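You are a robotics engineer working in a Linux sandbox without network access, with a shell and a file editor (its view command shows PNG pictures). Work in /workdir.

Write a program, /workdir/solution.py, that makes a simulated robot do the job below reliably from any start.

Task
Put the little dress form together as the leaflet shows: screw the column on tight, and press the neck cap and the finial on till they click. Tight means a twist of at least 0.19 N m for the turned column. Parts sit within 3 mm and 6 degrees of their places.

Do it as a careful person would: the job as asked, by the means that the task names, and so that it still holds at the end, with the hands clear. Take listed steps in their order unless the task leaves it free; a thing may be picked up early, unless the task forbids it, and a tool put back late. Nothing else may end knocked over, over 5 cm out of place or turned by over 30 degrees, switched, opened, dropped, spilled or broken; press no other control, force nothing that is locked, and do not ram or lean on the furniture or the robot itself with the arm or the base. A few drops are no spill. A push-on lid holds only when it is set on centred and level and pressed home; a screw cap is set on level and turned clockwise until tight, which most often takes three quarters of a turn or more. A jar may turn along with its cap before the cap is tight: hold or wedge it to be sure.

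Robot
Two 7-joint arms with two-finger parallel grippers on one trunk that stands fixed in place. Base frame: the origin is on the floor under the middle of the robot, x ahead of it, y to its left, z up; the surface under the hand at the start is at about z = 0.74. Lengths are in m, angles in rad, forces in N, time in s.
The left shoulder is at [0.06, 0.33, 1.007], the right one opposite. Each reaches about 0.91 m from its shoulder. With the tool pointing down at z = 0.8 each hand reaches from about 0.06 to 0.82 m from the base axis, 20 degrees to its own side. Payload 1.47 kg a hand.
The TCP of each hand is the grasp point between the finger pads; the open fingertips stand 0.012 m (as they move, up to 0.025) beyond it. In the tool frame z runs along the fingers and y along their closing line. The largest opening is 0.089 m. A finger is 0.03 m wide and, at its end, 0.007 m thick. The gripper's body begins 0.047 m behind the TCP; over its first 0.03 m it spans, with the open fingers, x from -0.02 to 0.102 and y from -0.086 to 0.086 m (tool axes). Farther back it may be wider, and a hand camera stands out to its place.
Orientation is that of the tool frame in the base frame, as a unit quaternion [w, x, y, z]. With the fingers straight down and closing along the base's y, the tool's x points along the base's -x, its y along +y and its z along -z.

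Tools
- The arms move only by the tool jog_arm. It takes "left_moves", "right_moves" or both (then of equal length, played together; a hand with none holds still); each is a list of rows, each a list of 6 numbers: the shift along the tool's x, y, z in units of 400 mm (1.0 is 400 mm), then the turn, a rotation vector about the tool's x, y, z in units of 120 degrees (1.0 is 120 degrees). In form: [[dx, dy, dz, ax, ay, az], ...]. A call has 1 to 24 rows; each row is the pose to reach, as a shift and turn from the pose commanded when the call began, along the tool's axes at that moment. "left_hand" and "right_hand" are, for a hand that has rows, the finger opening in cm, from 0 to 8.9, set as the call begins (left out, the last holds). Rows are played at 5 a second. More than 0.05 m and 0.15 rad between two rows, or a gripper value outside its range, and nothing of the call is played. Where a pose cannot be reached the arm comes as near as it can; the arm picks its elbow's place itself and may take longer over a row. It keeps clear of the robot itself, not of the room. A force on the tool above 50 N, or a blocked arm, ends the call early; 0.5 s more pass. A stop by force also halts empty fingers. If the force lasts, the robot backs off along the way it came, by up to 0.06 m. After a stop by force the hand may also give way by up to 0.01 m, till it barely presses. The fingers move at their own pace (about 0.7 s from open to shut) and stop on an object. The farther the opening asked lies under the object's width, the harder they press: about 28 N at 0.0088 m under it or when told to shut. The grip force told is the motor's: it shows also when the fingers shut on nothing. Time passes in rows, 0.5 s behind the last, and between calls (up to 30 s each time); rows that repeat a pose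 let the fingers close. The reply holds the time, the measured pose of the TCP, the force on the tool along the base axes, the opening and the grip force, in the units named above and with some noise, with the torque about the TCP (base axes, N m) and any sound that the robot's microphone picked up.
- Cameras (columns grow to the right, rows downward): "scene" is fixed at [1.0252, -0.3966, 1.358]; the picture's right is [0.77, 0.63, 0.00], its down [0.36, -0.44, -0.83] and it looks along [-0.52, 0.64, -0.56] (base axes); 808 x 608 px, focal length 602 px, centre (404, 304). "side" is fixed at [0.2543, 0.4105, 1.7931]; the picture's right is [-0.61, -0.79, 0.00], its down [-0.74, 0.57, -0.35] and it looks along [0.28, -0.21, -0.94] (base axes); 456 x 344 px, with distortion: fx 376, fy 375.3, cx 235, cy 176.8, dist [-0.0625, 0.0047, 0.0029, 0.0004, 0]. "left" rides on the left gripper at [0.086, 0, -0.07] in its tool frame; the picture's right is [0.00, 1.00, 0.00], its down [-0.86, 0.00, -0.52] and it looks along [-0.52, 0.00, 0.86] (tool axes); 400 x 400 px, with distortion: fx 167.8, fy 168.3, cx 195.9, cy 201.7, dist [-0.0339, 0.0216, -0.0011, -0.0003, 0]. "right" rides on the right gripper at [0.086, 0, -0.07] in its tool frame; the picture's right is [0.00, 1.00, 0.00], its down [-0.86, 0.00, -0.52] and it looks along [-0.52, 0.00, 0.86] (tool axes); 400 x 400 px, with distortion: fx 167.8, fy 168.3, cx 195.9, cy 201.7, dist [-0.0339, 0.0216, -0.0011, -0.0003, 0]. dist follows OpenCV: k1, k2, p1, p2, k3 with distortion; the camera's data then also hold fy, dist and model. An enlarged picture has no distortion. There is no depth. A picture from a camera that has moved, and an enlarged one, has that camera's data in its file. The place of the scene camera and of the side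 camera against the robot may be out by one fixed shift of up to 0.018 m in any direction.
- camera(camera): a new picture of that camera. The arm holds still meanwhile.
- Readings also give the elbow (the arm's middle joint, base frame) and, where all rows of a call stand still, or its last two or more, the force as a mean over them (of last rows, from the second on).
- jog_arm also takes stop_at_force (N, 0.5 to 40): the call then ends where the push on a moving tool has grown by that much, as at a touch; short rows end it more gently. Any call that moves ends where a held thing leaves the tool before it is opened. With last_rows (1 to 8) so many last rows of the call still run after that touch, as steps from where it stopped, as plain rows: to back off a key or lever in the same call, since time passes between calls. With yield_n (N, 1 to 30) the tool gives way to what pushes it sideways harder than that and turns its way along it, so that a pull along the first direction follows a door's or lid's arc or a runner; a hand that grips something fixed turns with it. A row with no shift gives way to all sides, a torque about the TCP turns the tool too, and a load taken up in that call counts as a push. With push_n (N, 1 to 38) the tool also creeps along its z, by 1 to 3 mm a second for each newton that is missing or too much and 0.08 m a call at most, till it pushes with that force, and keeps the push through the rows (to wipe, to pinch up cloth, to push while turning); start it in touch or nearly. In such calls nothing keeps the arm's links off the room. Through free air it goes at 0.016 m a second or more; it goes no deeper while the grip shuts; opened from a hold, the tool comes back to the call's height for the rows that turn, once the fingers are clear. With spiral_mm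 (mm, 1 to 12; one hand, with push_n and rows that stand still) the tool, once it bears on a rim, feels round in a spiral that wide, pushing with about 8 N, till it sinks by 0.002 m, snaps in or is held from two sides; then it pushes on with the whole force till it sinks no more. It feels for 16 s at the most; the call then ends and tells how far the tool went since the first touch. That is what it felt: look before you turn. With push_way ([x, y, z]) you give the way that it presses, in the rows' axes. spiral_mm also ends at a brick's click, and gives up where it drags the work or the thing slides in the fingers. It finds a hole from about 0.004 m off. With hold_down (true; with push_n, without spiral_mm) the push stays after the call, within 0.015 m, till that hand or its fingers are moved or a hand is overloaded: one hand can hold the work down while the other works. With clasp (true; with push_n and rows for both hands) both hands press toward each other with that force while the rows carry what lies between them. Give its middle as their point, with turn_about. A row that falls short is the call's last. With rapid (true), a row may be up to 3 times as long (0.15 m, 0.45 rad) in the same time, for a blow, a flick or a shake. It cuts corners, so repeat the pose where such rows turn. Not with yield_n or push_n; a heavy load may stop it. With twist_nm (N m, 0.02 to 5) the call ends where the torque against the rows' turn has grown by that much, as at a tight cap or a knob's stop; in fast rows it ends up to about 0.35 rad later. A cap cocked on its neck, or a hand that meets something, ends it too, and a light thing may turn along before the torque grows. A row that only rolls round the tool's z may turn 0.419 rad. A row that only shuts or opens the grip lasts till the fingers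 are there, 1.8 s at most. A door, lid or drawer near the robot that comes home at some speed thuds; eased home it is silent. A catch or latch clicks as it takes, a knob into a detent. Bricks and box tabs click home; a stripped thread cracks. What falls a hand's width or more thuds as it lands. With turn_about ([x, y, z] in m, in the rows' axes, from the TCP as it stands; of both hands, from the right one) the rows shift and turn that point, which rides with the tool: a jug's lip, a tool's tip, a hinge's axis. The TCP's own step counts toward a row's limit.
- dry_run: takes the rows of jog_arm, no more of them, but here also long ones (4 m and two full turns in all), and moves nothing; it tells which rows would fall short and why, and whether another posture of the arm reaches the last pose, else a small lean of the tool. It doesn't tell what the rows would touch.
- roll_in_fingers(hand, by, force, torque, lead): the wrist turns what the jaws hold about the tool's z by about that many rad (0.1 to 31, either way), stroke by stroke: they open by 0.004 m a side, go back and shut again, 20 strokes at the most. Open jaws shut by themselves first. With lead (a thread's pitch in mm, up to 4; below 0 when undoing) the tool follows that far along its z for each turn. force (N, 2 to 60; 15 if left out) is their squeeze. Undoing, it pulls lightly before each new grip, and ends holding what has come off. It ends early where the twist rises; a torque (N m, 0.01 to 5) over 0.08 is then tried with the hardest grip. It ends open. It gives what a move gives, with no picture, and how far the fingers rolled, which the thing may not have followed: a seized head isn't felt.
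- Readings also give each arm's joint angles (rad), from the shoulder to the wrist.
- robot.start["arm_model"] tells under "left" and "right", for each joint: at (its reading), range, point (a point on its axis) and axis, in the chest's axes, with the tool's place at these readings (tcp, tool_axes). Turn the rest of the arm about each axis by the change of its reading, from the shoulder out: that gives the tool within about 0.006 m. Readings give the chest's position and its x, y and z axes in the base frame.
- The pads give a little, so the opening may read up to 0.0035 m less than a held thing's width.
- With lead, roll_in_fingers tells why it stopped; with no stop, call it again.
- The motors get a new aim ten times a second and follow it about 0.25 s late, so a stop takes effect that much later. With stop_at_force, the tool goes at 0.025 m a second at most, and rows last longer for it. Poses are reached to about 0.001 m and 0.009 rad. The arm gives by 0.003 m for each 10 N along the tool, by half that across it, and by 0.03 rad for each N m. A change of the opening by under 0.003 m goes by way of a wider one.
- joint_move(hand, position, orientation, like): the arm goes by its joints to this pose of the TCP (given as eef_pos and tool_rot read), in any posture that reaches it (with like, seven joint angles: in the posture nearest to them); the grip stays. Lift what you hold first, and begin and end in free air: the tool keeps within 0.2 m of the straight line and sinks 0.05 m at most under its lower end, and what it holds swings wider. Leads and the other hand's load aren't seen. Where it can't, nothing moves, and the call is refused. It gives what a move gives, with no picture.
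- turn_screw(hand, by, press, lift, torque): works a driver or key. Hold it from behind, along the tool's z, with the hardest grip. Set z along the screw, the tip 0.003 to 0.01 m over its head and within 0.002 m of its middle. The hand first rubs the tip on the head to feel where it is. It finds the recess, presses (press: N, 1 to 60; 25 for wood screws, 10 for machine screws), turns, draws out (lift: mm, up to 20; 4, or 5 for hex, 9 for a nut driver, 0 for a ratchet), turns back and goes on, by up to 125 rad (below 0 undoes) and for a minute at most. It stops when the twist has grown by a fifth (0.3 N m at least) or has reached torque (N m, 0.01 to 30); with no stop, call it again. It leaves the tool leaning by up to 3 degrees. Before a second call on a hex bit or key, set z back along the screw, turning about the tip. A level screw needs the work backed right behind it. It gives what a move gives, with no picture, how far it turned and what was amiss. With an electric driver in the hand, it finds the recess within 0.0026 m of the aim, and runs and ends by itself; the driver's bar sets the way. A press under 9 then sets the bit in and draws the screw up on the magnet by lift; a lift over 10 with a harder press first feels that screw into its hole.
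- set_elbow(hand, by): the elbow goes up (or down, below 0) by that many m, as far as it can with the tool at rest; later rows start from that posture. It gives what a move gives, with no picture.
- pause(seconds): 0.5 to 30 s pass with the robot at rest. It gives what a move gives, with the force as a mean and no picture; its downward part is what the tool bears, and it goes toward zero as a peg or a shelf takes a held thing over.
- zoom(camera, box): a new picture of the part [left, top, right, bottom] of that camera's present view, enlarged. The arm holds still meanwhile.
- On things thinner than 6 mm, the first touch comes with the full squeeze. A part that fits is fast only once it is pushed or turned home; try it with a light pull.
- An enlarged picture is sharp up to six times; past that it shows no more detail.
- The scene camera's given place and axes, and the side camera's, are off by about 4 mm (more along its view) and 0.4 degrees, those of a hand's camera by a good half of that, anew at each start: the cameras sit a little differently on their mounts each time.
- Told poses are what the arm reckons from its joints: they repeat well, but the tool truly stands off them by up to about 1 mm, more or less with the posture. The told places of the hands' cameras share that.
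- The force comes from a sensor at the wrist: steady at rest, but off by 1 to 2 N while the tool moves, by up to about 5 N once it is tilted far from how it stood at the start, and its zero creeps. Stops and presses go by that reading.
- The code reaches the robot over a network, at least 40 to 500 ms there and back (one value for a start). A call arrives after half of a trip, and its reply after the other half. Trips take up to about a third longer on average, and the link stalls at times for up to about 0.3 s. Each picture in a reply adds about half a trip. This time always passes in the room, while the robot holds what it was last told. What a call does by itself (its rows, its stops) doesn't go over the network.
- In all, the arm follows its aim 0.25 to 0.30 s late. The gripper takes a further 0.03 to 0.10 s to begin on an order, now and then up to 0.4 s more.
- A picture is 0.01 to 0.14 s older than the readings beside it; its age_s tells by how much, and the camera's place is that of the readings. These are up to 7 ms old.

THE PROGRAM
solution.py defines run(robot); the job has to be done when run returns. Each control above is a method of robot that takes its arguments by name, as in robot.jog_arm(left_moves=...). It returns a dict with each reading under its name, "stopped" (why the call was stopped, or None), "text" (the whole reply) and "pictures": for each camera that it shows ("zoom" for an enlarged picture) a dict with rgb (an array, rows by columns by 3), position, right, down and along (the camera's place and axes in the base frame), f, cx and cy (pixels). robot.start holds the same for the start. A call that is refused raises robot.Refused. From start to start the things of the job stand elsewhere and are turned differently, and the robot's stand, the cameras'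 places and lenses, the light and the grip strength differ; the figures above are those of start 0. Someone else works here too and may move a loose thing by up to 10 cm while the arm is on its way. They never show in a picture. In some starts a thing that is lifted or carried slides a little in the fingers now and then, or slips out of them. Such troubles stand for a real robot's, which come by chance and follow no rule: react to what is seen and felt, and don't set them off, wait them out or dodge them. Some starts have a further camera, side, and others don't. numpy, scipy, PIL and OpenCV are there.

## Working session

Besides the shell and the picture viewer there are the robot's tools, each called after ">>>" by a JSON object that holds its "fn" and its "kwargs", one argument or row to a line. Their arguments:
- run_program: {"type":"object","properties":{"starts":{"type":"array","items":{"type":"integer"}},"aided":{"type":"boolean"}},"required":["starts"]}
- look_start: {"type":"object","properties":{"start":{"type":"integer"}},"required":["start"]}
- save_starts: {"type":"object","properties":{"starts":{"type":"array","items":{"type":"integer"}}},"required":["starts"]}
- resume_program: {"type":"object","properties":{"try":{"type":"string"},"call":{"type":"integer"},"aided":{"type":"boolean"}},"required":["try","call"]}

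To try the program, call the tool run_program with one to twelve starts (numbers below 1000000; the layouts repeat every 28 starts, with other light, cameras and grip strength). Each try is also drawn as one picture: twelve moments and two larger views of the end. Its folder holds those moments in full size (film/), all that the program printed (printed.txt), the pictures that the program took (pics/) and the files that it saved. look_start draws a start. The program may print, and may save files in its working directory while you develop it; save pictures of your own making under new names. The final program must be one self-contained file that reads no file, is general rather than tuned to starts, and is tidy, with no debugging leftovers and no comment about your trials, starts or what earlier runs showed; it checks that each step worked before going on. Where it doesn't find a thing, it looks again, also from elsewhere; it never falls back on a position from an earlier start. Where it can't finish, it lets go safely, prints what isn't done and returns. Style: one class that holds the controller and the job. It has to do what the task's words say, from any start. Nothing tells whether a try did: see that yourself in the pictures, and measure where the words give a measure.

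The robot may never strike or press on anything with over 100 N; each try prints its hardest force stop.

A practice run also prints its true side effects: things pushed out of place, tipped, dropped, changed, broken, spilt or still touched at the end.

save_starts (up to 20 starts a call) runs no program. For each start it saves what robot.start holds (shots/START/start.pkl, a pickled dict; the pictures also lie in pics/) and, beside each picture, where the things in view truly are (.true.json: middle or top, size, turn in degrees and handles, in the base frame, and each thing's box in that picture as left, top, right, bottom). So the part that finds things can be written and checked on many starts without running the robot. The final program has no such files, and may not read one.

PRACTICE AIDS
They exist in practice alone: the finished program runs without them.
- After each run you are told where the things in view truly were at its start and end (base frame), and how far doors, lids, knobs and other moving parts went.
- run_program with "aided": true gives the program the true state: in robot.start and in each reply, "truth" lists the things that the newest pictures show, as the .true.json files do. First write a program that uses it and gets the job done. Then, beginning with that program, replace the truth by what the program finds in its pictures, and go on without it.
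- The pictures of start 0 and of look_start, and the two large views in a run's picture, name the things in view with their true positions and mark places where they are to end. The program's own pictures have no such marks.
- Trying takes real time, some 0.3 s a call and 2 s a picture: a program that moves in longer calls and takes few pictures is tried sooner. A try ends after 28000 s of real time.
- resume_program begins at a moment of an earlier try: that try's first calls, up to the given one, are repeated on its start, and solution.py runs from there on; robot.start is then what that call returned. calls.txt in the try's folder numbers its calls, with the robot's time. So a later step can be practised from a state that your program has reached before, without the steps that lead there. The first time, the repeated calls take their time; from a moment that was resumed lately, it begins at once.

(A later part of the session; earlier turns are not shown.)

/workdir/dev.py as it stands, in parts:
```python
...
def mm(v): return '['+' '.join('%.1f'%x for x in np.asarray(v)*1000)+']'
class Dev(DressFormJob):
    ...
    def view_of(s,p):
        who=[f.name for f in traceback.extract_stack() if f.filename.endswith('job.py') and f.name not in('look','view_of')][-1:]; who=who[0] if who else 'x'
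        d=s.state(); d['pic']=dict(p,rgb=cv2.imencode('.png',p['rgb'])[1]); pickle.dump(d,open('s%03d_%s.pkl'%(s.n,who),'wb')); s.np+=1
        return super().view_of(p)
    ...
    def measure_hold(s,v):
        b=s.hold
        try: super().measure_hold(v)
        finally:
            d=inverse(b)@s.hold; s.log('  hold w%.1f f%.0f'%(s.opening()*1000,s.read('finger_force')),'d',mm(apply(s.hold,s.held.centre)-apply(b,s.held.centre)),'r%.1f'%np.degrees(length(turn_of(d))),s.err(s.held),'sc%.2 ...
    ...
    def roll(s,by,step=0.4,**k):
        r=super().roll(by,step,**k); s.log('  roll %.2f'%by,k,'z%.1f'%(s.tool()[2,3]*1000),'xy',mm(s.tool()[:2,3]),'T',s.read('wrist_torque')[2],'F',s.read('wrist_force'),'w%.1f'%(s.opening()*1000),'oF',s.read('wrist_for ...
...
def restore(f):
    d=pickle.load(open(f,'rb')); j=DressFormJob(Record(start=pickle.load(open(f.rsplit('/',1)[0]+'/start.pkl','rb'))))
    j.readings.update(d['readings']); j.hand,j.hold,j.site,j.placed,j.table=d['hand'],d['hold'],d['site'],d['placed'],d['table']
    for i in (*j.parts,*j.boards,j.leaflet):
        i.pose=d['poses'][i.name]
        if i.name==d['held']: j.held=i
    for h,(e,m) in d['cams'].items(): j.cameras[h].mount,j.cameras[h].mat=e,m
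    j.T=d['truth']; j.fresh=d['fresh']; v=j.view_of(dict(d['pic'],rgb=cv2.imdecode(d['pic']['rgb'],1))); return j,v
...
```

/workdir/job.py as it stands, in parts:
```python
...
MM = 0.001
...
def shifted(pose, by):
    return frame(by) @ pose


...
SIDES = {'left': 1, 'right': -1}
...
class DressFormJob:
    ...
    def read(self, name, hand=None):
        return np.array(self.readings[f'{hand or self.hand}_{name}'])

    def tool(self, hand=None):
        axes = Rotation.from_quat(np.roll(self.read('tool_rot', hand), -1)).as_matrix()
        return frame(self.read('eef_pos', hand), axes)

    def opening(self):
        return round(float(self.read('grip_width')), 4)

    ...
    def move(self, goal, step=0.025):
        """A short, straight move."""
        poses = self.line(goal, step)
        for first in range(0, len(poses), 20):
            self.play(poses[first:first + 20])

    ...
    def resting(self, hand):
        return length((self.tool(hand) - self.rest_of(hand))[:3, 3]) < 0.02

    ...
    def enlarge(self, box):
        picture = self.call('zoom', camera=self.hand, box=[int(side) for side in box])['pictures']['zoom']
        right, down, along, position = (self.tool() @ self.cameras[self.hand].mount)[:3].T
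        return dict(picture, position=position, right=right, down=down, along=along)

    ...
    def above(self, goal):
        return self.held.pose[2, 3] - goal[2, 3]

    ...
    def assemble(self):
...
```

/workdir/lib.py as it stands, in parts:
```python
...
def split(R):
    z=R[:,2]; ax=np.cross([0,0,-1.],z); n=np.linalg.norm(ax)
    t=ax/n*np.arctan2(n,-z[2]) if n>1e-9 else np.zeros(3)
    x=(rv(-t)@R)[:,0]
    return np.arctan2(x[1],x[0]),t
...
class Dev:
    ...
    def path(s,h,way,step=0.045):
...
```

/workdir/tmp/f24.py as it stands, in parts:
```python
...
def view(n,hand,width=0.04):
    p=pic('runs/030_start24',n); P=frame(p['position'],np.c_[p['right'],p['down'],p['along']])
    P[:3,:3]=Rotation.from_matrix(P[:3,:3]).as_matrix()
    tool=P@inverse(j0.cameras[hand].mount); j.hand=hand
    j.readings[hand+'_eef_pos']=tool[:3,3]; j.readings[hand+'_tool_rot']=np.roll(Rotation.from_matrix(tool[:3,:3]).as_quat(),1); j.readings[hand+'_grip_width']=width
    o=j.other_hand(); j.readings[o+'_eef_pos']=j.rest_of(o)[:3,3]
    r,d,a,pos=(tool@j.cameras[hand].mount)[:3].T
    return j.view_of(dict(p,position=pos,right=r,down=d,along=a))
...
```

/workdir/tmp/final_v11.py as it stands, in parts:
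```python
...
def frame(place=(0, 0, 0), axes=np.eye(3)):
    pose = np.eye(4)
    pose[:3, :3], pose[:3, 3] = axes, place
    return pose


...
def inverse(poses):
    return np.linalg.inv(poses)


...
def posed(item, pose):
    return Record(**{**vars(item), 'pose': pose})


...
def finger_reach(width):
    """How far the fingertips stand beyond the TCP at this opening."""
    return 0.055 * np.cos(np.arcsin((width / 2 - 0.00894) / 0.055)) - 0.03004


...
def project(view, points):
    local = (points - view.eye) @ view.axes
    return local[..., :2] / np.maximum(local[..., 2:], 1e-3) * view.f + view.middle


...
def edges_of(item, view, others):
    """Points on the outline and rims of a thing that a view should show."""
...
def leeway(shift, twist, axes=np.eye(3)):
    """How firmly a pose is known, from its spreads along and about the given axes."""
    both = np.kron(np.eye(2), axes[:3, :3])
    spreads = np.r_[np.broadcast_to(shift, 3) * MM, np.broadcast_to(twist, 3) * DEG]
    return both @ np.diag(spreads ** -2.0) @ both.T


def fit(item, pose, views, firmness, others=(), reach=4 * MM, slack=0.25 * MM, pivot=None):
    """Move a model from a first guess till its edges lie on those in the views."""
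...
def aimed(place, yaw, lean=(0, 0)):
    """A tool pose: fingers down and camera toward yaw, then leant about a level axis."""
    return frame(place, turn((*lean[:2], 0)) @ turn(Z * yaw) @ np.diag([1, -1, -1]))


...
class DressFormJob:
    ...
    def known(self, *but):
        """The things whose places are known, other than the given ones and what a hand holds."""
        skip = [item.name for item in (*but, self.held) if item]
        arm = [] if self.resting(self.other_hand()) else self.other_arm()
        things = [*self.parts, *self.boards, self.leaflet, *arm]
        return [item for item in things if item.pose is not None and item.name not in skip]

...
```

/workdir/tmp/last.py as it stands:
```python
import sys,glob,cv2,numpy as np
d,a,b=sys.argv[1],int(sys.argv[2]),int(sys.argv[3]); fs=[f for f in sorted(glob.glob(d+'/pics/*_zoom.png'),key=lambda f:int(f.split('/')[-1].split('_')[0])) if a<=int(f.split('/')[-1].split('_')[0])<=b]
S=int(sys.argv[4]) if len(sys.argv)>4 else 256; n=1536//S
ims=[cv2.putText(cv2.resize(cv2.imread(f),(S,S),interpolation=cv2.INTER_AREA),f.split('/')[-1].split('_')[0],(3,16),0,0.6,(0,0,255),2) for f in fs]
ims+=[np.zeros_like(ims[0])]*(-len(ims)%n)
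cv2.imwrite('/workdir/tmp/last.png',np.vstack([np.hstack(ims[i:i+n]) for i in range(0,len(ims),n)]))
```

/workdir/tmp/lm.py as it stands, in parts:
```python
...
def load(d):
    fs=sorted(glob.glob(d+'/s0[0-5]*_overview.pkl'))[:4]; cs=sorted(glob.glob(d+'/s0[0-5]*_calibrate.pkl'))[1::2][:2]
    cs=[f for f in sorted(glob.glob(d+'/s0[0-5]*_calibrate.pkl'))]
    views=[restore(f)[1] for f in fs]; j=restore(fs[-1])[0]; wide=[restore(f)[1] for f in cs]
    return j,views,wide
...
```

View /workdir/tmp/last.png

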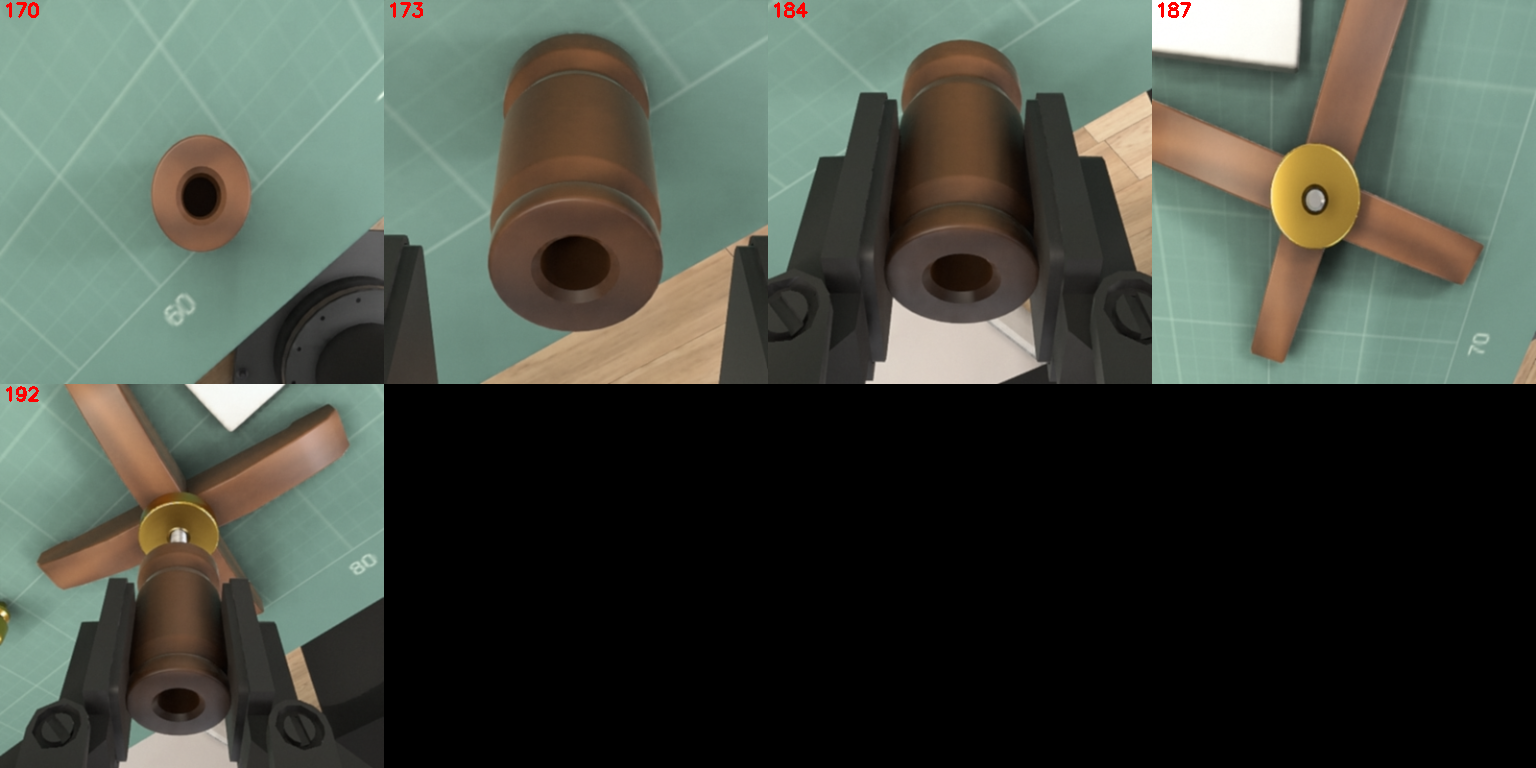

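```bash
cd /workdir && cat src/c_moving.py
```

```text
# ---------------------------------------------------------------- the job

Setback = RuntimeError   # raised where a step does not go as it should


class DressFormJob:
    """Works the two arms, keeps track of where things are, and builds the form up part by part."""

    def __init__(self, robot):
        start = robot.start
        self.robot, self.readings, self.heard = robot, dict(start), ''
        self.shoulders = {hand: np.add(start['chest position'], start['arm_model'][hand]['point'][0]) for hand in SIDES}
        self.arms, self.cameras = start['arm_model'], {}
        for hand in SIDES:
            picture = start['pictures'][hand]
            pose = frame(picture['position'], np.c_[picture['right'], picture['down'], picture['along']])
            mount = inverse(self.tool(hand)) @ pose
            self.cameras[hand] = Record(lens=picture, mount=mount, mat=mat_tint(picture['rgb']))
        self.table = extent_of([make_view(camera.lens, camera.mat) for camera in self.cameras.values()])
        self.parts, self.boards, self.leaflet = make_parts(), make_boards(), make_leaflet()
        self.cross = make_cross(*self.parts[:2])
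        self.hand = 'left'    # the hand at work
        self.held = None      # the part in that hand
        self.hold = None      # that part's pose in the tool frame
        self.site = None      # where the studded foot is to stand
        self.placed = 0       # how many parts are together
        self.tight = False    # whether the column has been screwed tight
        self.reserved = []    # room that nothing is to be set down in
        self.cluttered = []   # places where a part could not be set down
        self.missing = []     # parts to be looked for before the work goes on
        self.refusals = []    # grasps that came to nothing
        self.mirages = []     # places where a part was thought to be, and was not

    # ------------------------------------------------------------ readings and moves

    def call(self, name, **arguments):
        try:
            reply = getattr(self.robot, name)(**arguments)
        except self.robot.Refused as refusal:
            raise Setback(f'{name} was refused: {refusal}') from None
        self.readings.update(reply)
        self.heard += ''.join(line for line in reply['text'].splitlines() if 'heard' in line)
        return reply

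    def read(self, name, hand=None):
        return np.array(self.readings[f'{hand or self.hand}_{name}'])

    def tool(self, hand=None):
        axes = Rotation.from_quat(np.roll(self.read('tool_rot', hand), -1)).as_matrix()
        return frame(self.read('eef_pos', hand), axes)

    def opening(self):
        return round(float(self.read('grip_width')), 4)

    def other_hand(self):
        return next(hand for hand in SIDES if hand != self.hand)

    def stance(self, tool=None):
        """Place, lean and yaw of a pose, or of the hand as it is; the yaw is counted as the wrist has to roll."""
        wound = 0 if tool is not None else self.read('joint angles')[[4, 6]].sum() * SIDES[self.hand]
        tool = self.tool() if tool is None else tool
        middle = heading(tool[:3, 3] - self.shoulders[self.hand]) + wound
        return np.r_[tool[:3, 3], swing(-Z, tool[:3, 2])[:2], middle + wrap(yaw_of(tool) - middle)]

    def send(self, steps, width=None, **options):
        """One call that takes the hand by these shifts and turns; tells why it stopped, if it did."""
        options[self.hand + '_moves'] = (np.array(steps) / np.repeat((0.4, 120 * DEG), 3)).tolist()
        if width is not None:
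            options[self.hand + '_hand'] = float(np.clip(width * 100, 0, 8.9))
        stopped = self.call('jog_arm', **options)['stopped']
        self.mind_load()
        return stopped

    def mind_load(self):
        if self.held:
            self.held.pose = self.tool() @ self.hold
            if self.opening() < 0.4 * self.held.width:
                lost, self.held = self.held, None
                self.lose(lost)
                raise Setback(f'the {lost.name} slipped out of the fingers')

    def jog(self, poses, width=None, **options):
        steps = inverse(self.tool()) @ np.array(poses)
        return self.send([np.r_[step[:3, 3], turn_of(step)] for step in steps], width, **options)

    def roll(self, by, step=0.4, **options):
        """Roll the tool about its own z; seen from behind, above zero is clockwise."""
        angles = np.linspace(0, by, int(abs(by) / step) + 2)[1:]
        return self.send([(0, 0, 0, 0, 0, angle) for angle in angles], **options)

    def play(self, poses, width=None):
        """Go through poses in free air, in one call, and come to rest."""
        stopped = self.jog(poses + poses[-1:] * 2, width)
        miss = inverse(self.tool()) @ poses[-1]
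        if stopped or length(miss[:3, 3]) > 10 * MM or length(turn_of(miss)) > 0.06:
            raise Setback(f'the {self.hand} hand did not get there: {stopped or "out of reach"}')

    def plain_way(self, goal):
        """The plain posture for a pose, and the tool's poses as the joints go there from where they are."""
        arm, angles = self.arms[self.hand], self.read('joint angles')
        chest = self.tool() @ inverse(reckon(arm, angles))
        posture = plain_posture(arm, inverse(chest) @ goal, angles)
        return posture, [chest @ reckon(arm, step) for step in np.linspace(angles, posture, 7)]

    def go_by_joints(self, goal, posture):
        with suppress(Setback):
            self.call('joint_move', hand=self.hand, position=goal[:3, 3].tolist(), like=posture.tolist(),
                      orientation=np.roll(Rotation.from_matrix(goal[:3, :3]).as_quat(), 1).tolist())
        self.mind_load()

    def mind_posture(self):
        """Put the arm right if its elbow has swung aside or its wrist is bent back, and there is room for that."""
        angles = self.read('joint angles')
        if abs(angles[2]) > (0.6 if rolled_over(angles) else 0.25) or bent_back(angles):
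            posture, way = self.plain_way(self.tool())
            if self.room(self.hand, way, self.opening(), self.obstacles(), self.hold if self.held else None) > 15 * MM:
                self.go_by_joints(self.tool(), posture)

    def sweep(self, poses, width=None):
        """Go a long way, in stretches so short that the elbow cannot stray into a wall nor the wrist bend far back."""
        while poses:
            self.mind_posture()
            stretch = min(1.5 * (self.from_sides(self.read('elbow')) - ELBOW), 0.35)
            wrists = wrist_of(np.array([self.tool(), *poses]), self.shoulders[self.hand])
            angles = self.read('joint angles')
            most = 2 if rolled_over(angles) or angles[5] < 0 else 20
            count = np.clip(np.searchsorted(length(np.diff(wrists, axis=0)).cumsum(), stretch), 2, most)
            self.play(poses[:count], width)
            poses, width = poses[count:], None

    def line(self, goal, step):
        start, end = self.stance(), self.stance(goal)
        end[5] = start[5] + wrap(end[5] - start[5])
        return between(start, end, step)

    def move(self, goal, step=0.025):
        """A short, straight move."""
        poses = self.line(goal, step)
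        for first in range(0, len(poses), 20):
            self.play(poses[first:first + 20])

    def move_exactly(self, goal):
        for _ in range(3):
            self.move(goal)
            miss = inverse(self.tool()) @ goal
            if length(miss[:3, 3]) < 0.4 * MM and length(turn_of(miss)) < 0.005:
                break

    def feel(self, goal, force, step=2.5 * MM):
        """Creep straight toward a pose; tells whether something stopped the hand on the way."""
        poses = self.line(goal, step)
        return any(self.jog(poses[first:first + 24], stop_at_force=force) for first in range(0, len(poses), 24))

    def set_fingers(self, width):
        self.send([np.zeros(6)], width)

    def travel(self, goal, width=None):
        """Go to a pose by a way that is clear; a held part may have slid, so it comes down the last of it by feel."""
        widest = max(width or 0, self.opening())
        legs = self.route(goal, widest, self.obstacles())
        if legs is None:
            legs = self.route(goal, widest, cloud_of(self.known()))
        if legs is None:
            raise Setback(f'the {self.hand} hand has no clear way')
        for leg in legs:
            gently = self.held and leg is legs[-1] and self.tool()[2, 3] > goal[2, 3] + 8 * MM
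            self.sweep(leg[:-1] if gently else leg, width)
            width = None
            if gently and self.feel(goal, 6, step=5 * MM):
                self.move(shifted(self.tool(), Z * 8 * MM))
        if width:
            self.set_fingers(width)

    def rest_of(self, hand):
        return aimed((0.32, 0.32 * SIDES[hand], 1.24), 0)

    def resting(self, hand):
        return length((self.tool(hand) - self.rest_of(hand))[:3, 3]) < 0.02

    def park(self):
        self.travel(self.rest_of(self.hand))

    def use(self, hand):
        """Set this hand to work, with the other one out of the way."""
        if hand != self.hand:
            self.park()
            self.hand = hand

    @contextmanager
    def other_hand_at_work(self):
        """The hand at work stays as it is, with what it holds, while the other one does something."""
        held, self.held, self.hand = self.held, None, self.other_hand()
        try:
            yield
        finally:
            self.held, self.hand = held, self.other_hand()

    def other_arm(self):
        """The other arm as things to keep clear of."""
        hand = self.other_hand()
        tool, width = self.tool(hand), max(round(float(self.read('grip_width', hand)), 2), 0.01)
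        return make_arm(tool, width, wrist_of(tool, self.shoulders[hand]), self.read('elbow', hand))
```

```bash
cd /workdir && cat > solution.py <<'EOF'
import sys; sys.path.insert(0,'/workdir')
from dev import *
class Short(Dev):
    def advance(s):
        if s.placed>=4 or len(s.notes)>=1: raise KeyboardInterrupt
        super().advance()
    def feel(s,g,f,*a,**k):
        r=super().feel(g,f,*a,**k)
        if s.goal is not None and s.held and s.placed==3:
            print('tcp',mm(s.tool()[:3,3]),'above',s.above(s.goal),'goal',mm(s.goal[:3,3]),'hold',mm(s.hold[:3,3]),s.read('wrist_force'))
        return r
def run(robot):
    j=Short(robot); J.print=j.log
    try: j.assemble()
    except KeyboardInterrupt: pass
    print(j.placed,j.notes)
EOF
python - <<'EOF'
import json
for n in (170,173,184,187,192):
    print(n,json.load(open(f'/workdir/runs/042_start141/pics/{n}_zoom.json')))
EOF
```

```text
170 {'position': [0.4123, 0.046, 0.9246], 'right': [-0.6837, -0.7297, -0.0013], 'down': [-0.6265, 0.5861, 0.5137], 'along': [-0.3742, 0.3521, -0.8579], 'f': 448.5, 'cx': 199.4, 'cy': 478.0, 'age_s': 0.02}
173 {'position': [0.4803, -0.0085, 0.8956], 'right': [-0.6045, -0.7966, -0.0014], 'down': [-0.6826, 0.5171, 0.5166], 'along': [-0.4108, 0.3132, -0.8563], 'f': 927.9, 'cx': 199.2, 'cy': 125.8, 'age_s': 0.034}
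184 {'position': [0.4791, -0.0105, 0.8806], 'right': [-0.625, -0.7806, 0.0008], 'down': [-0.6697, 0.5369, 0.5131], 'along': [-0.4009, 0.3202, -0.8584], 'f': 613.6, 'cx': 199.3, 'cy': 21.0, 'age_s': 0.042}
187 {'position': [0.4804, -0.0829, 0.9136], 'right': [-0.9966, -0.082, -0.0006], 'down': [-0.0705, 0.8528, 0.5176], 'along': [-0.042, 0.5159, -0.8557], 'f': 352.7, 'cx': 171.9, 'cy': 419.6, 'age_s': 0.047}
192 {'position': [0.5418, -0.1439, 0.9082], 'right': [-0.7077, -0.7065, -0.0032], 'down': [-0.603, 0.6017, 0.5237], 'along': [-0.3681, 0.3726, -0.8518], 'f': 418.9, 'cx': 184.2, 'cy': 150.5, 'age_s': 0.038}
```

>>> {"fn": "run_program", "kwargs": {
  "starts": [141],
  "aided": true
}}

```text
start 141: the program ran to its end; ended at 273 s after 151 calls; force stops 0; side effects: none; picture: runs/043_start141/film.png
truly, at the start (base frame, m): studded foot middle [0.452, -0.054, 0.761], turned 25.0 degrees; cross foot middle [0.642, -0.062, 0.751], turned 177.0 degrees; brass rosette middle [0.565, 0.023, 0.744], turned -131.0 degrees; steel pole middle [0.655, 0.347, 0.794], turned -96.0 degrees; brass sleeve middle [0.568, 0.12, 0.751], turned -89.0 degrees; linen torso middle [0.684, 0.011, 0.815], turned -76.0 degrees; turned column middle [0.411, 0.043, 0.766], turned 62.0 degrees; neck cap middle [0.567, -0.346, 0.75], turned -97.0 degrees; brass finial middle [0.503, 0.03, 0.755], turned 28.0 degrees; torso board middle [0.559, -0.213, 0.75], turned -91.0 degrees; stand parts board middle [0.586, 0.287, 0.755], turned -96.0 degrees
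truly, at the end (base frame, m): studded foot middle [0.479, -0.085, 0.761], turned -105.0 degrees; cross foot middle [0.479, -0.084, 0.751], turned 165.0 degrees; brass rosette middle [0.479, -0.085, 0.767], turned -124.0 degrees; steel pole middle [0.655, 0.347, 0.794], turned -96.0 degrees; brass sleeve middle [0.568, 0.12, 0.751], turned -89.0 degrees; linen torso middle [0.684, 0.011, 0.815], turned -76.0 degrees; turned column middle [0.474, 0.098, 0.766], turned 62.0 degrees; neck cap middle [0.567, -0.346, 0.75], turned -97.0 degrees; brass finial middle [0.503, 0.03, 0.755], turned 28.0 degrees; torso board middle [0.559, -0.213, 0.75], turned -91.0 degrees; stand parts board middle [0.586, 0.287, 0.755], turned -96.0 degrees
3 ['the turned column is not where it was seen']
```

```bash
cd /workdir && cat > solution.py <<'EOF'
import sys; sys.path.insert(0,'/workdir')
from dev import *
def run(robot):
    now=robot.start; robot.start=pickle.load(open('/workdir/runs/043_start141/start.pkl','rb')); j=Dev(robot); J.print=j.log
    j.readings.update(now); j.hand=next((h for h in SIDES if not j.resting(h)),'left')
    def show(tag):
        j.enlarge([50,50,350,350]); print(tag,j.hand,'tcp',mm(j.tool()[:3,3]),'F',j.read('wrist_force'),'w',j.opening(),[(n[:6],j.T[n]['centre'],j.T[n].get('foot_top_z'),j.T[n].get('tilt')) for n in('turned column','studded foot') if n in j.T])
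    show('start')
    r=j.feel(shifted(j.tool(),-Z*21.5*MM),4); print(r,j.readings['text'][-400:]); show('felt')
    r=j.feel(shifted(j.tool(),-Z*8*MM),7,1.5*MM); show('felt7')
    j.move(shifted(j.tool(),Z*8*MM)); show('up')
EOF
```

```text
(no output)
```

>>> {"fn": "resume_program", "kwargs": {
  "try": "042_start141",
  "call": 166,
  "aided": true
}}

```text
start 141: the program ran to its end; ended at 309 s after 7 calls; force stops 0; side effects: df column is still touched; picture: runs/044_start141/film.png
truly, at the start (base frame, m): studded foot middle [0.452, -0.054, 0.761], turned 25.0 degrees; cross foot middle [0.642, -0.062, 0.751], turned 177.0 degrees; brass rosette middle [0.565, 0.023, 0.744], turned -131.0 degrees; steel pole middle [0.655, 0.347, 0.794], turned -96.0 degrees; brass sleeve middle [0.568, 0.12, 0.751], turned -89.0 degrees; linen torso middle [0.684, 0.011, 0.815], turned -76.0 degrees; turned column middle [0.411, 0.043, 0.766], turned 62.0 degrees; neck cap middle [0.567, -0.346, 0.75], turned -97.0 degrees; brass finial middle [0.503, 0.03, 0.755], turned 28.0 degrees; torso board middle [0.559, -0.213, 0.75], turned -91.0 degrees; stand parts board middle [0.586, 0.287, 0.755], turned -96.0 degrees
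truly, at the end (base frame, m): studded foot middle [0.479, -0.083, 0.768], turned -105.0 degrees; cross foot middle [0.479, -0.083, 0.759], turned 165.0 degrees; brass rosette middle [0.479, -0.083, 0.775], turned -123.0 degrees; steel pole middle [0.655, 0.347, 0.794], turned -96.0 degrees; brass sleeve middle [0.568, 0.12, 0.751], turned -89.0 degrees; linen torso middle [0.684, 0.011, 0.815], turned -76.0 degrees; turned column middle [0.479, -0.083, 0.809], turned 56.0 degrees; neck cap middle [0.567, -0.346, 0.75], turned -97.0 degrees; brass finial middle [0.503, 0.03, 0.755], turned 28.0 degrees; torso board middle [0.559, -0.213, 0.75], turned -91.0 degrees; stand parts board middle [0.586, 0.287, 0.755], turned -96.0 degrees
start left tcp [479.3 -82.8 830.1] F [ 0.5 -0.1 -0.1] w 0.0264 [('turned', [0.48, -0.083, 0.809], [0.783, 0.835], 0), ('studde', [0.48, -0.084, 0.761], [0.74, 0.781], 0)]
True 066, 1.721, -0.035, 1.955, 0.093]
right_elbow: [-0.044, -0.3501, 1.2851]
left joints allow a turn about the tool's z of: [3.491, -3.665]
chest position: [0.0, -0.0001, 1.0071]
chest axes: [[1.0, 0.0, 0.0], [0.0, 1.0, 0.0], [0.0, 0.0, 1.0]]
stopped in row 5 (left hand): the force on the tool changed by as much as was asked; the commanded pose now lies on the row's line, as far along as the tool got
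felt left tcp [479.9 -83.2 822.9] F [ 0.6 -0.1  0.8] w 0.0264 [('turned', [0.48, -0.083, 0.802], [0.776, 0.828], 0), ('studde', [0.48, -0.083, 0.761], [0.74, 0.781], 0)]
felt7 left tcp [479.9 -83.2 822.9] F [ 0.3 -0.2  0.5] w 0.0264 [('turned', [0.48, -0.083, 0.802], [0.776, 0.828], 0), ('studde', [0.48, -0.083, 0.761], [0.74, 0.782], 0)]
up left tcp [478.9 -82.9 830.3] F [ 0.3  0.1 -1.3] w 0.0264 [('turned', [0.479, -0.083, 0.809], [0.783, 0.835], 0), ('studde', [0.479, -0.083, 0.768], [0.747, 0.789], 0)]
```

```bash
cd /workdir && export OMP_NUM_THREADS=1 OPENBLAS_NUM_THREADS=1 && cp tmp/final_v11.py solution.py && cat > tmp/off.py <<'EOF'
import sys,glob; sys.path.insert(0,'/workdir')
from dev import *
def view_from(j,run,n,hand='left',width=None):
    """view of an unaided run's picture, with the hand's readings set from the told camera pose"""
    d=json.load(open(f'{run}/pics/{n:03d}_zoom.json')); rgb=cv2.imread(f'{run}/pics/{n:03d}_zoom.png')[...,::-1].copy()
    lens=j.cameras[hand].lens; st=j.robot.start
    t0=frame(st[hand+'_eef_pos'],Rotation.from_quat(np.roll(st[hand+'_tool_rot'],-1)).as_matrix())
    told=inverse(t0)@frame(lens['position'],np.c_[lens['right'],lens['down'],lens['along']])
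    tool=frame(d['position'],np.c_[d['right'],d['down'],d['along']])@inverse(told)
    j.hand=hand; j.readings[hand+'_eef_pos']=tool[:3,3]; j.readings[hand+'_tool_rot']=np.roll(Rotation.from_matrix(tool[:3,:3]).as_quat(),1)
    if width: j.readings[hand+'_grip_width']=width
    if j.held: j.held.pose=j.tool()@j.hold
    r,dn,al,p=(j.tool()@j.cameras[hand].mount)[:3].T
    return j.view_of(dict(d,rgb=rgb,position=p,right=r,down=dn,along=al))
def draw(v,it,pose,im,col,others=()):
    e=edges_of(posed(it,pose),v,others)
    if e:
        for p in project(v,e.spots): cv2.circle(im,tuple(int(round(x)) for x in p),1,col,-1)
EOF
cat > tmp/h141.py <<'EOF'
import sys; sys.path.insert(0,'/workdir/tmp')
from off import *
j,v=restore(sorted(glob.glob('runs/043_start141/s1*.pkl'))[-1]); col=j.parts[3]; print(j.placed,finger_reach(col.width))
j.held=col; ims=[]
j.hold=inverse(aimed((0,0,20*MM+finger_reach(col.width)),0))
for n in (184,192):
    v=view_from(j,'runs/042_start141',n,'left',0.0264); print(n,'tool',mm(j.tool()[:3,3]),'tilt',np.degrees(np.arccos(-j.tool()[2,2])))
    for dz in (0,-1.5,-2.5,-4):
        keep=j.hold; j.hold=shifted(keep,Z*-dz*MM); 
        r=fit(col,j.tool()@j.hold,[v],leeway(0.1,0.1),j.known(),0.5*MM)
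        j.measure_hold(v); print('  start',dz,'score there %.2f'%r.score,'->',mm(j.hold[:3,3]),'sc %.2f'%fit(col,col.pose,[v],leeway(0.1,0.1),j.known(),0.5*MM).score)
        if dz==0:
            im=v.rgb[...,::-1].copy(); draw(v,col,col.pose,im,(0,255,0)); ims.append(cv2.resize(im,(700,700))); nxt=j.hold
        j.hold=keep
    j.hold=nxt
cv2.imwrite('tmp/a.png',np.hstack(ims))
EOF
python tmp/h141.py
```

```text
3 0.024790866307217874
184 tool [413.7 41.5 809.0] tilt 0.24382181882626994
  start 0 score there 0.60 -> [0.4 0.1 44.9] sc 0.64
  start -1.5 score there 0.38 -> [0.4 0.1 44.9] sc 0.64
  start -2.5 score there 0.26 -> [0.4 0.1 44.9] sc 0.64
  start -4 score there 0.25 -> [0.5 0.1 45.2] sc 0.64
192 tool [482.1 -84.1 837.7] tilt 0.5129840685715443
  start 0 score there 0.57 -> [0.5 0.1 44.9] sc 0.58
  start -1.5 score there 0.28 -> [0.5 0.1 44.9] sc 0.58
  start -2.5 score there 0.23 -> [0.5 0.1 44.9] sc 0.58
  start -4 score there 0.26 -> [-2.3 -0.0 48.5] sc 0.36
```

View /workdir/tmp/a.png

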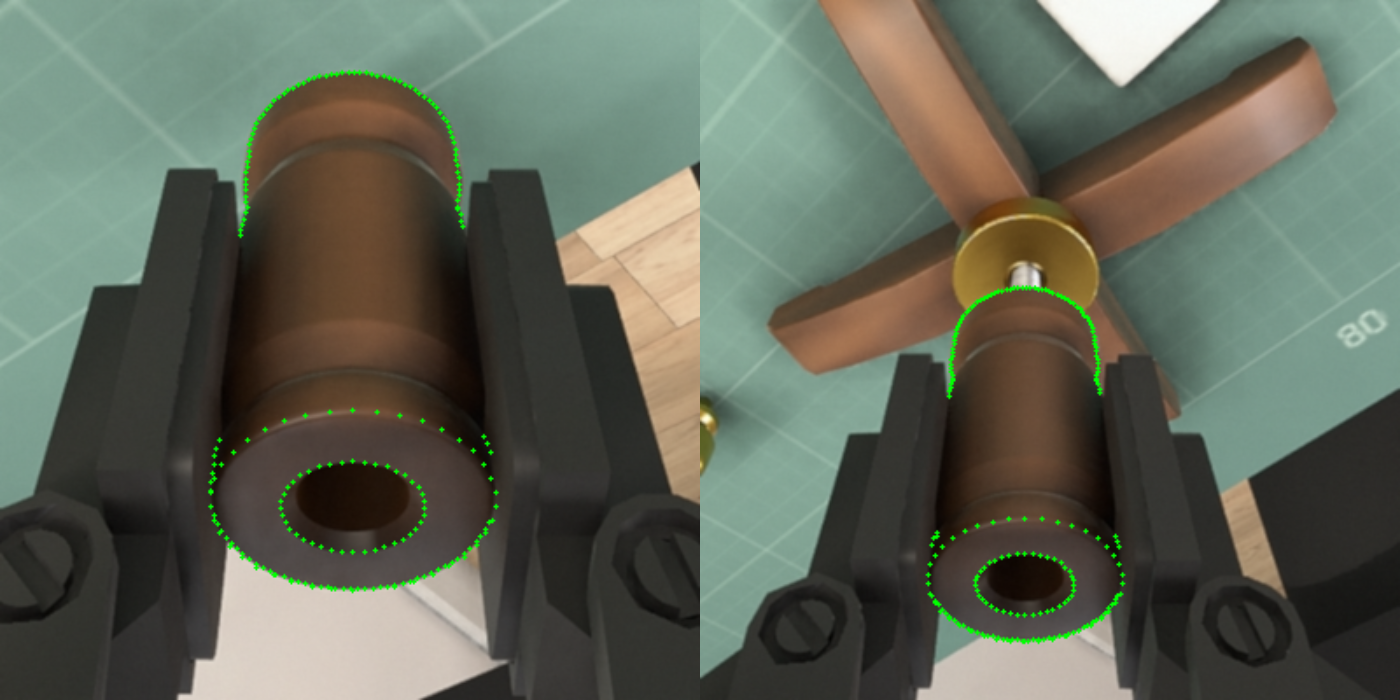

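```bash
cd /workdir && export OMP_NUM_THREADS=1 OPENBLAS_NUM_THREADS=1 && ls runs/044_start141/pics | tail -12 && cat > tmp/h141b.py <<'EOF'
import sys; sys.path.insert(0,'/workdir/tmp')
from off import *
j,v=restore(sorted(glob.glob('runs/043_start141/s1*.pkl'))[-1]); col=j.parts[3]; print(j.placed,finger_reach(col.width),mm(j.site[:3,3]))
j.held=col; ims=[]
j.hold=shifted(inverse(aimed((0,0,20*MM+finger_reach(col.width)),0)),np.array([0.5,0.1,0.1])*MM)
runs=[('runs/044_start141',int(f.split('/')[-1][:3])) for f in sorted(glob.glob('runs/044_start141/pics/*_zoom.png'))]+[('runs/042_start141',295),('runs/042_start141',302)]
for run,n in runs:
    keep=j.hold
    v=view_from(j,run,n,'left',0.0264); print(n,'tool',mm(j.tool()[:3,3]),end=' ')
    j.measure_hold(v); print(mm(j.hold[:3,3]),'sc %.2f'%fit(col,col.pose,[v],leeway(0.1,0.1),j.known(),0.5*MM).score); j.hold=keep
EOF
python tmp/h141b.py
```

```text
197_zoom.json
197_zoom.png
199_zoom.json
199_zoom.png
201_zoom.json
201_zoom.png
203_zoom.json
203_zoom.png
3 0.024790866307217874 [478.5 -84.4 739.1]
197 tool [482.2 -84.3 829.5] [0.6 0.0 47.1] sc 0.42
199 tool [482.8 -84.7 822.6] [0.6 0.0 47.2] sc 0.37
201 tool [482.9 -84.6 822.5] [0.6 0.0 47.2] sc 0.38
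203 tool [481.5 -84.2 830.1] [0.6 0.0 47.1] sc 0.39
295 tool [486.8 119.6 830.8] [0.2 0.2 47.3] sc 0.63
302 tool [482.0 115.8 821.7] [-2.3 0.1 38.6] sc 0.38
```

```bash
cd /workdir && ls runs/042_start139/pics | grep zoom.png | tail -22 | tr '\n' ' '; python tmp/last.py runs/042_start139 425 470 384; tail -45 runs/042_start139/calls.txt | awk '{printf "%s:%s:%s ",$1,$2,$4}'
```

```text
338_zoom.png 343_zoom.png 346_zoom.png 354_zoom.png 358_zoom.png 361_zoom.png 370_zoom.png 373_zoom.png 376_zoom.png 386_zoom.png 392_zoom.png 396_zoom.png 402_zoom.png 409_zoom.png 411_zoom.png 421_zoom.png 430_zoom.png 438_zoom.png 445_zoom.png 453_zoom.png 460_zoom.png 468_zoom.png 383:643.0:pause 384:646.1:jog_arm 385:648.1:jog_arm 386:648.2:zoom 387:657.1:jog_arm 388:659.6:jog_arm 389:661.0:jog_arm 390:662.6:pause 391:664.3:jog_arm 392:665.7:jog_arm 393:665.8:zoom 394:674.6:jog_arm 395:676.8:jog_arm 396:678.2:jog_arm 397:679.8:pause 398:681.4:jog_arm 399:682.8:jog_arm 400:682.9:zoom 401:691.7:jog_arm 402:693.9:jog_arm 403:695.6:jog_arm 404:697.2:pause 405:698.5:jog_arm 406:700.0:jog_arm 407:700.0:zoom 408:709.1:jog_arm 409:711.6:jog_arm 410:713.0:jog_arm 411:714.6:pause 412:715.9:jog_arm 413:717.3:jog_arm 414:717.4:zoom 415:726.8:jog_arm 416:729.2:jog_arm 417:730.6:jog_arm 418:732.2:pause 419:733.6:jog_arm 420:735.0:jog_arm 421:735.1:zoom 422:744.3:jog_arm 423:746.5:jog_arm 424:747.9:jog_arm 425:749.5:pause 426:752.0:jog_arm 427:754.8:jog_arm 
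```

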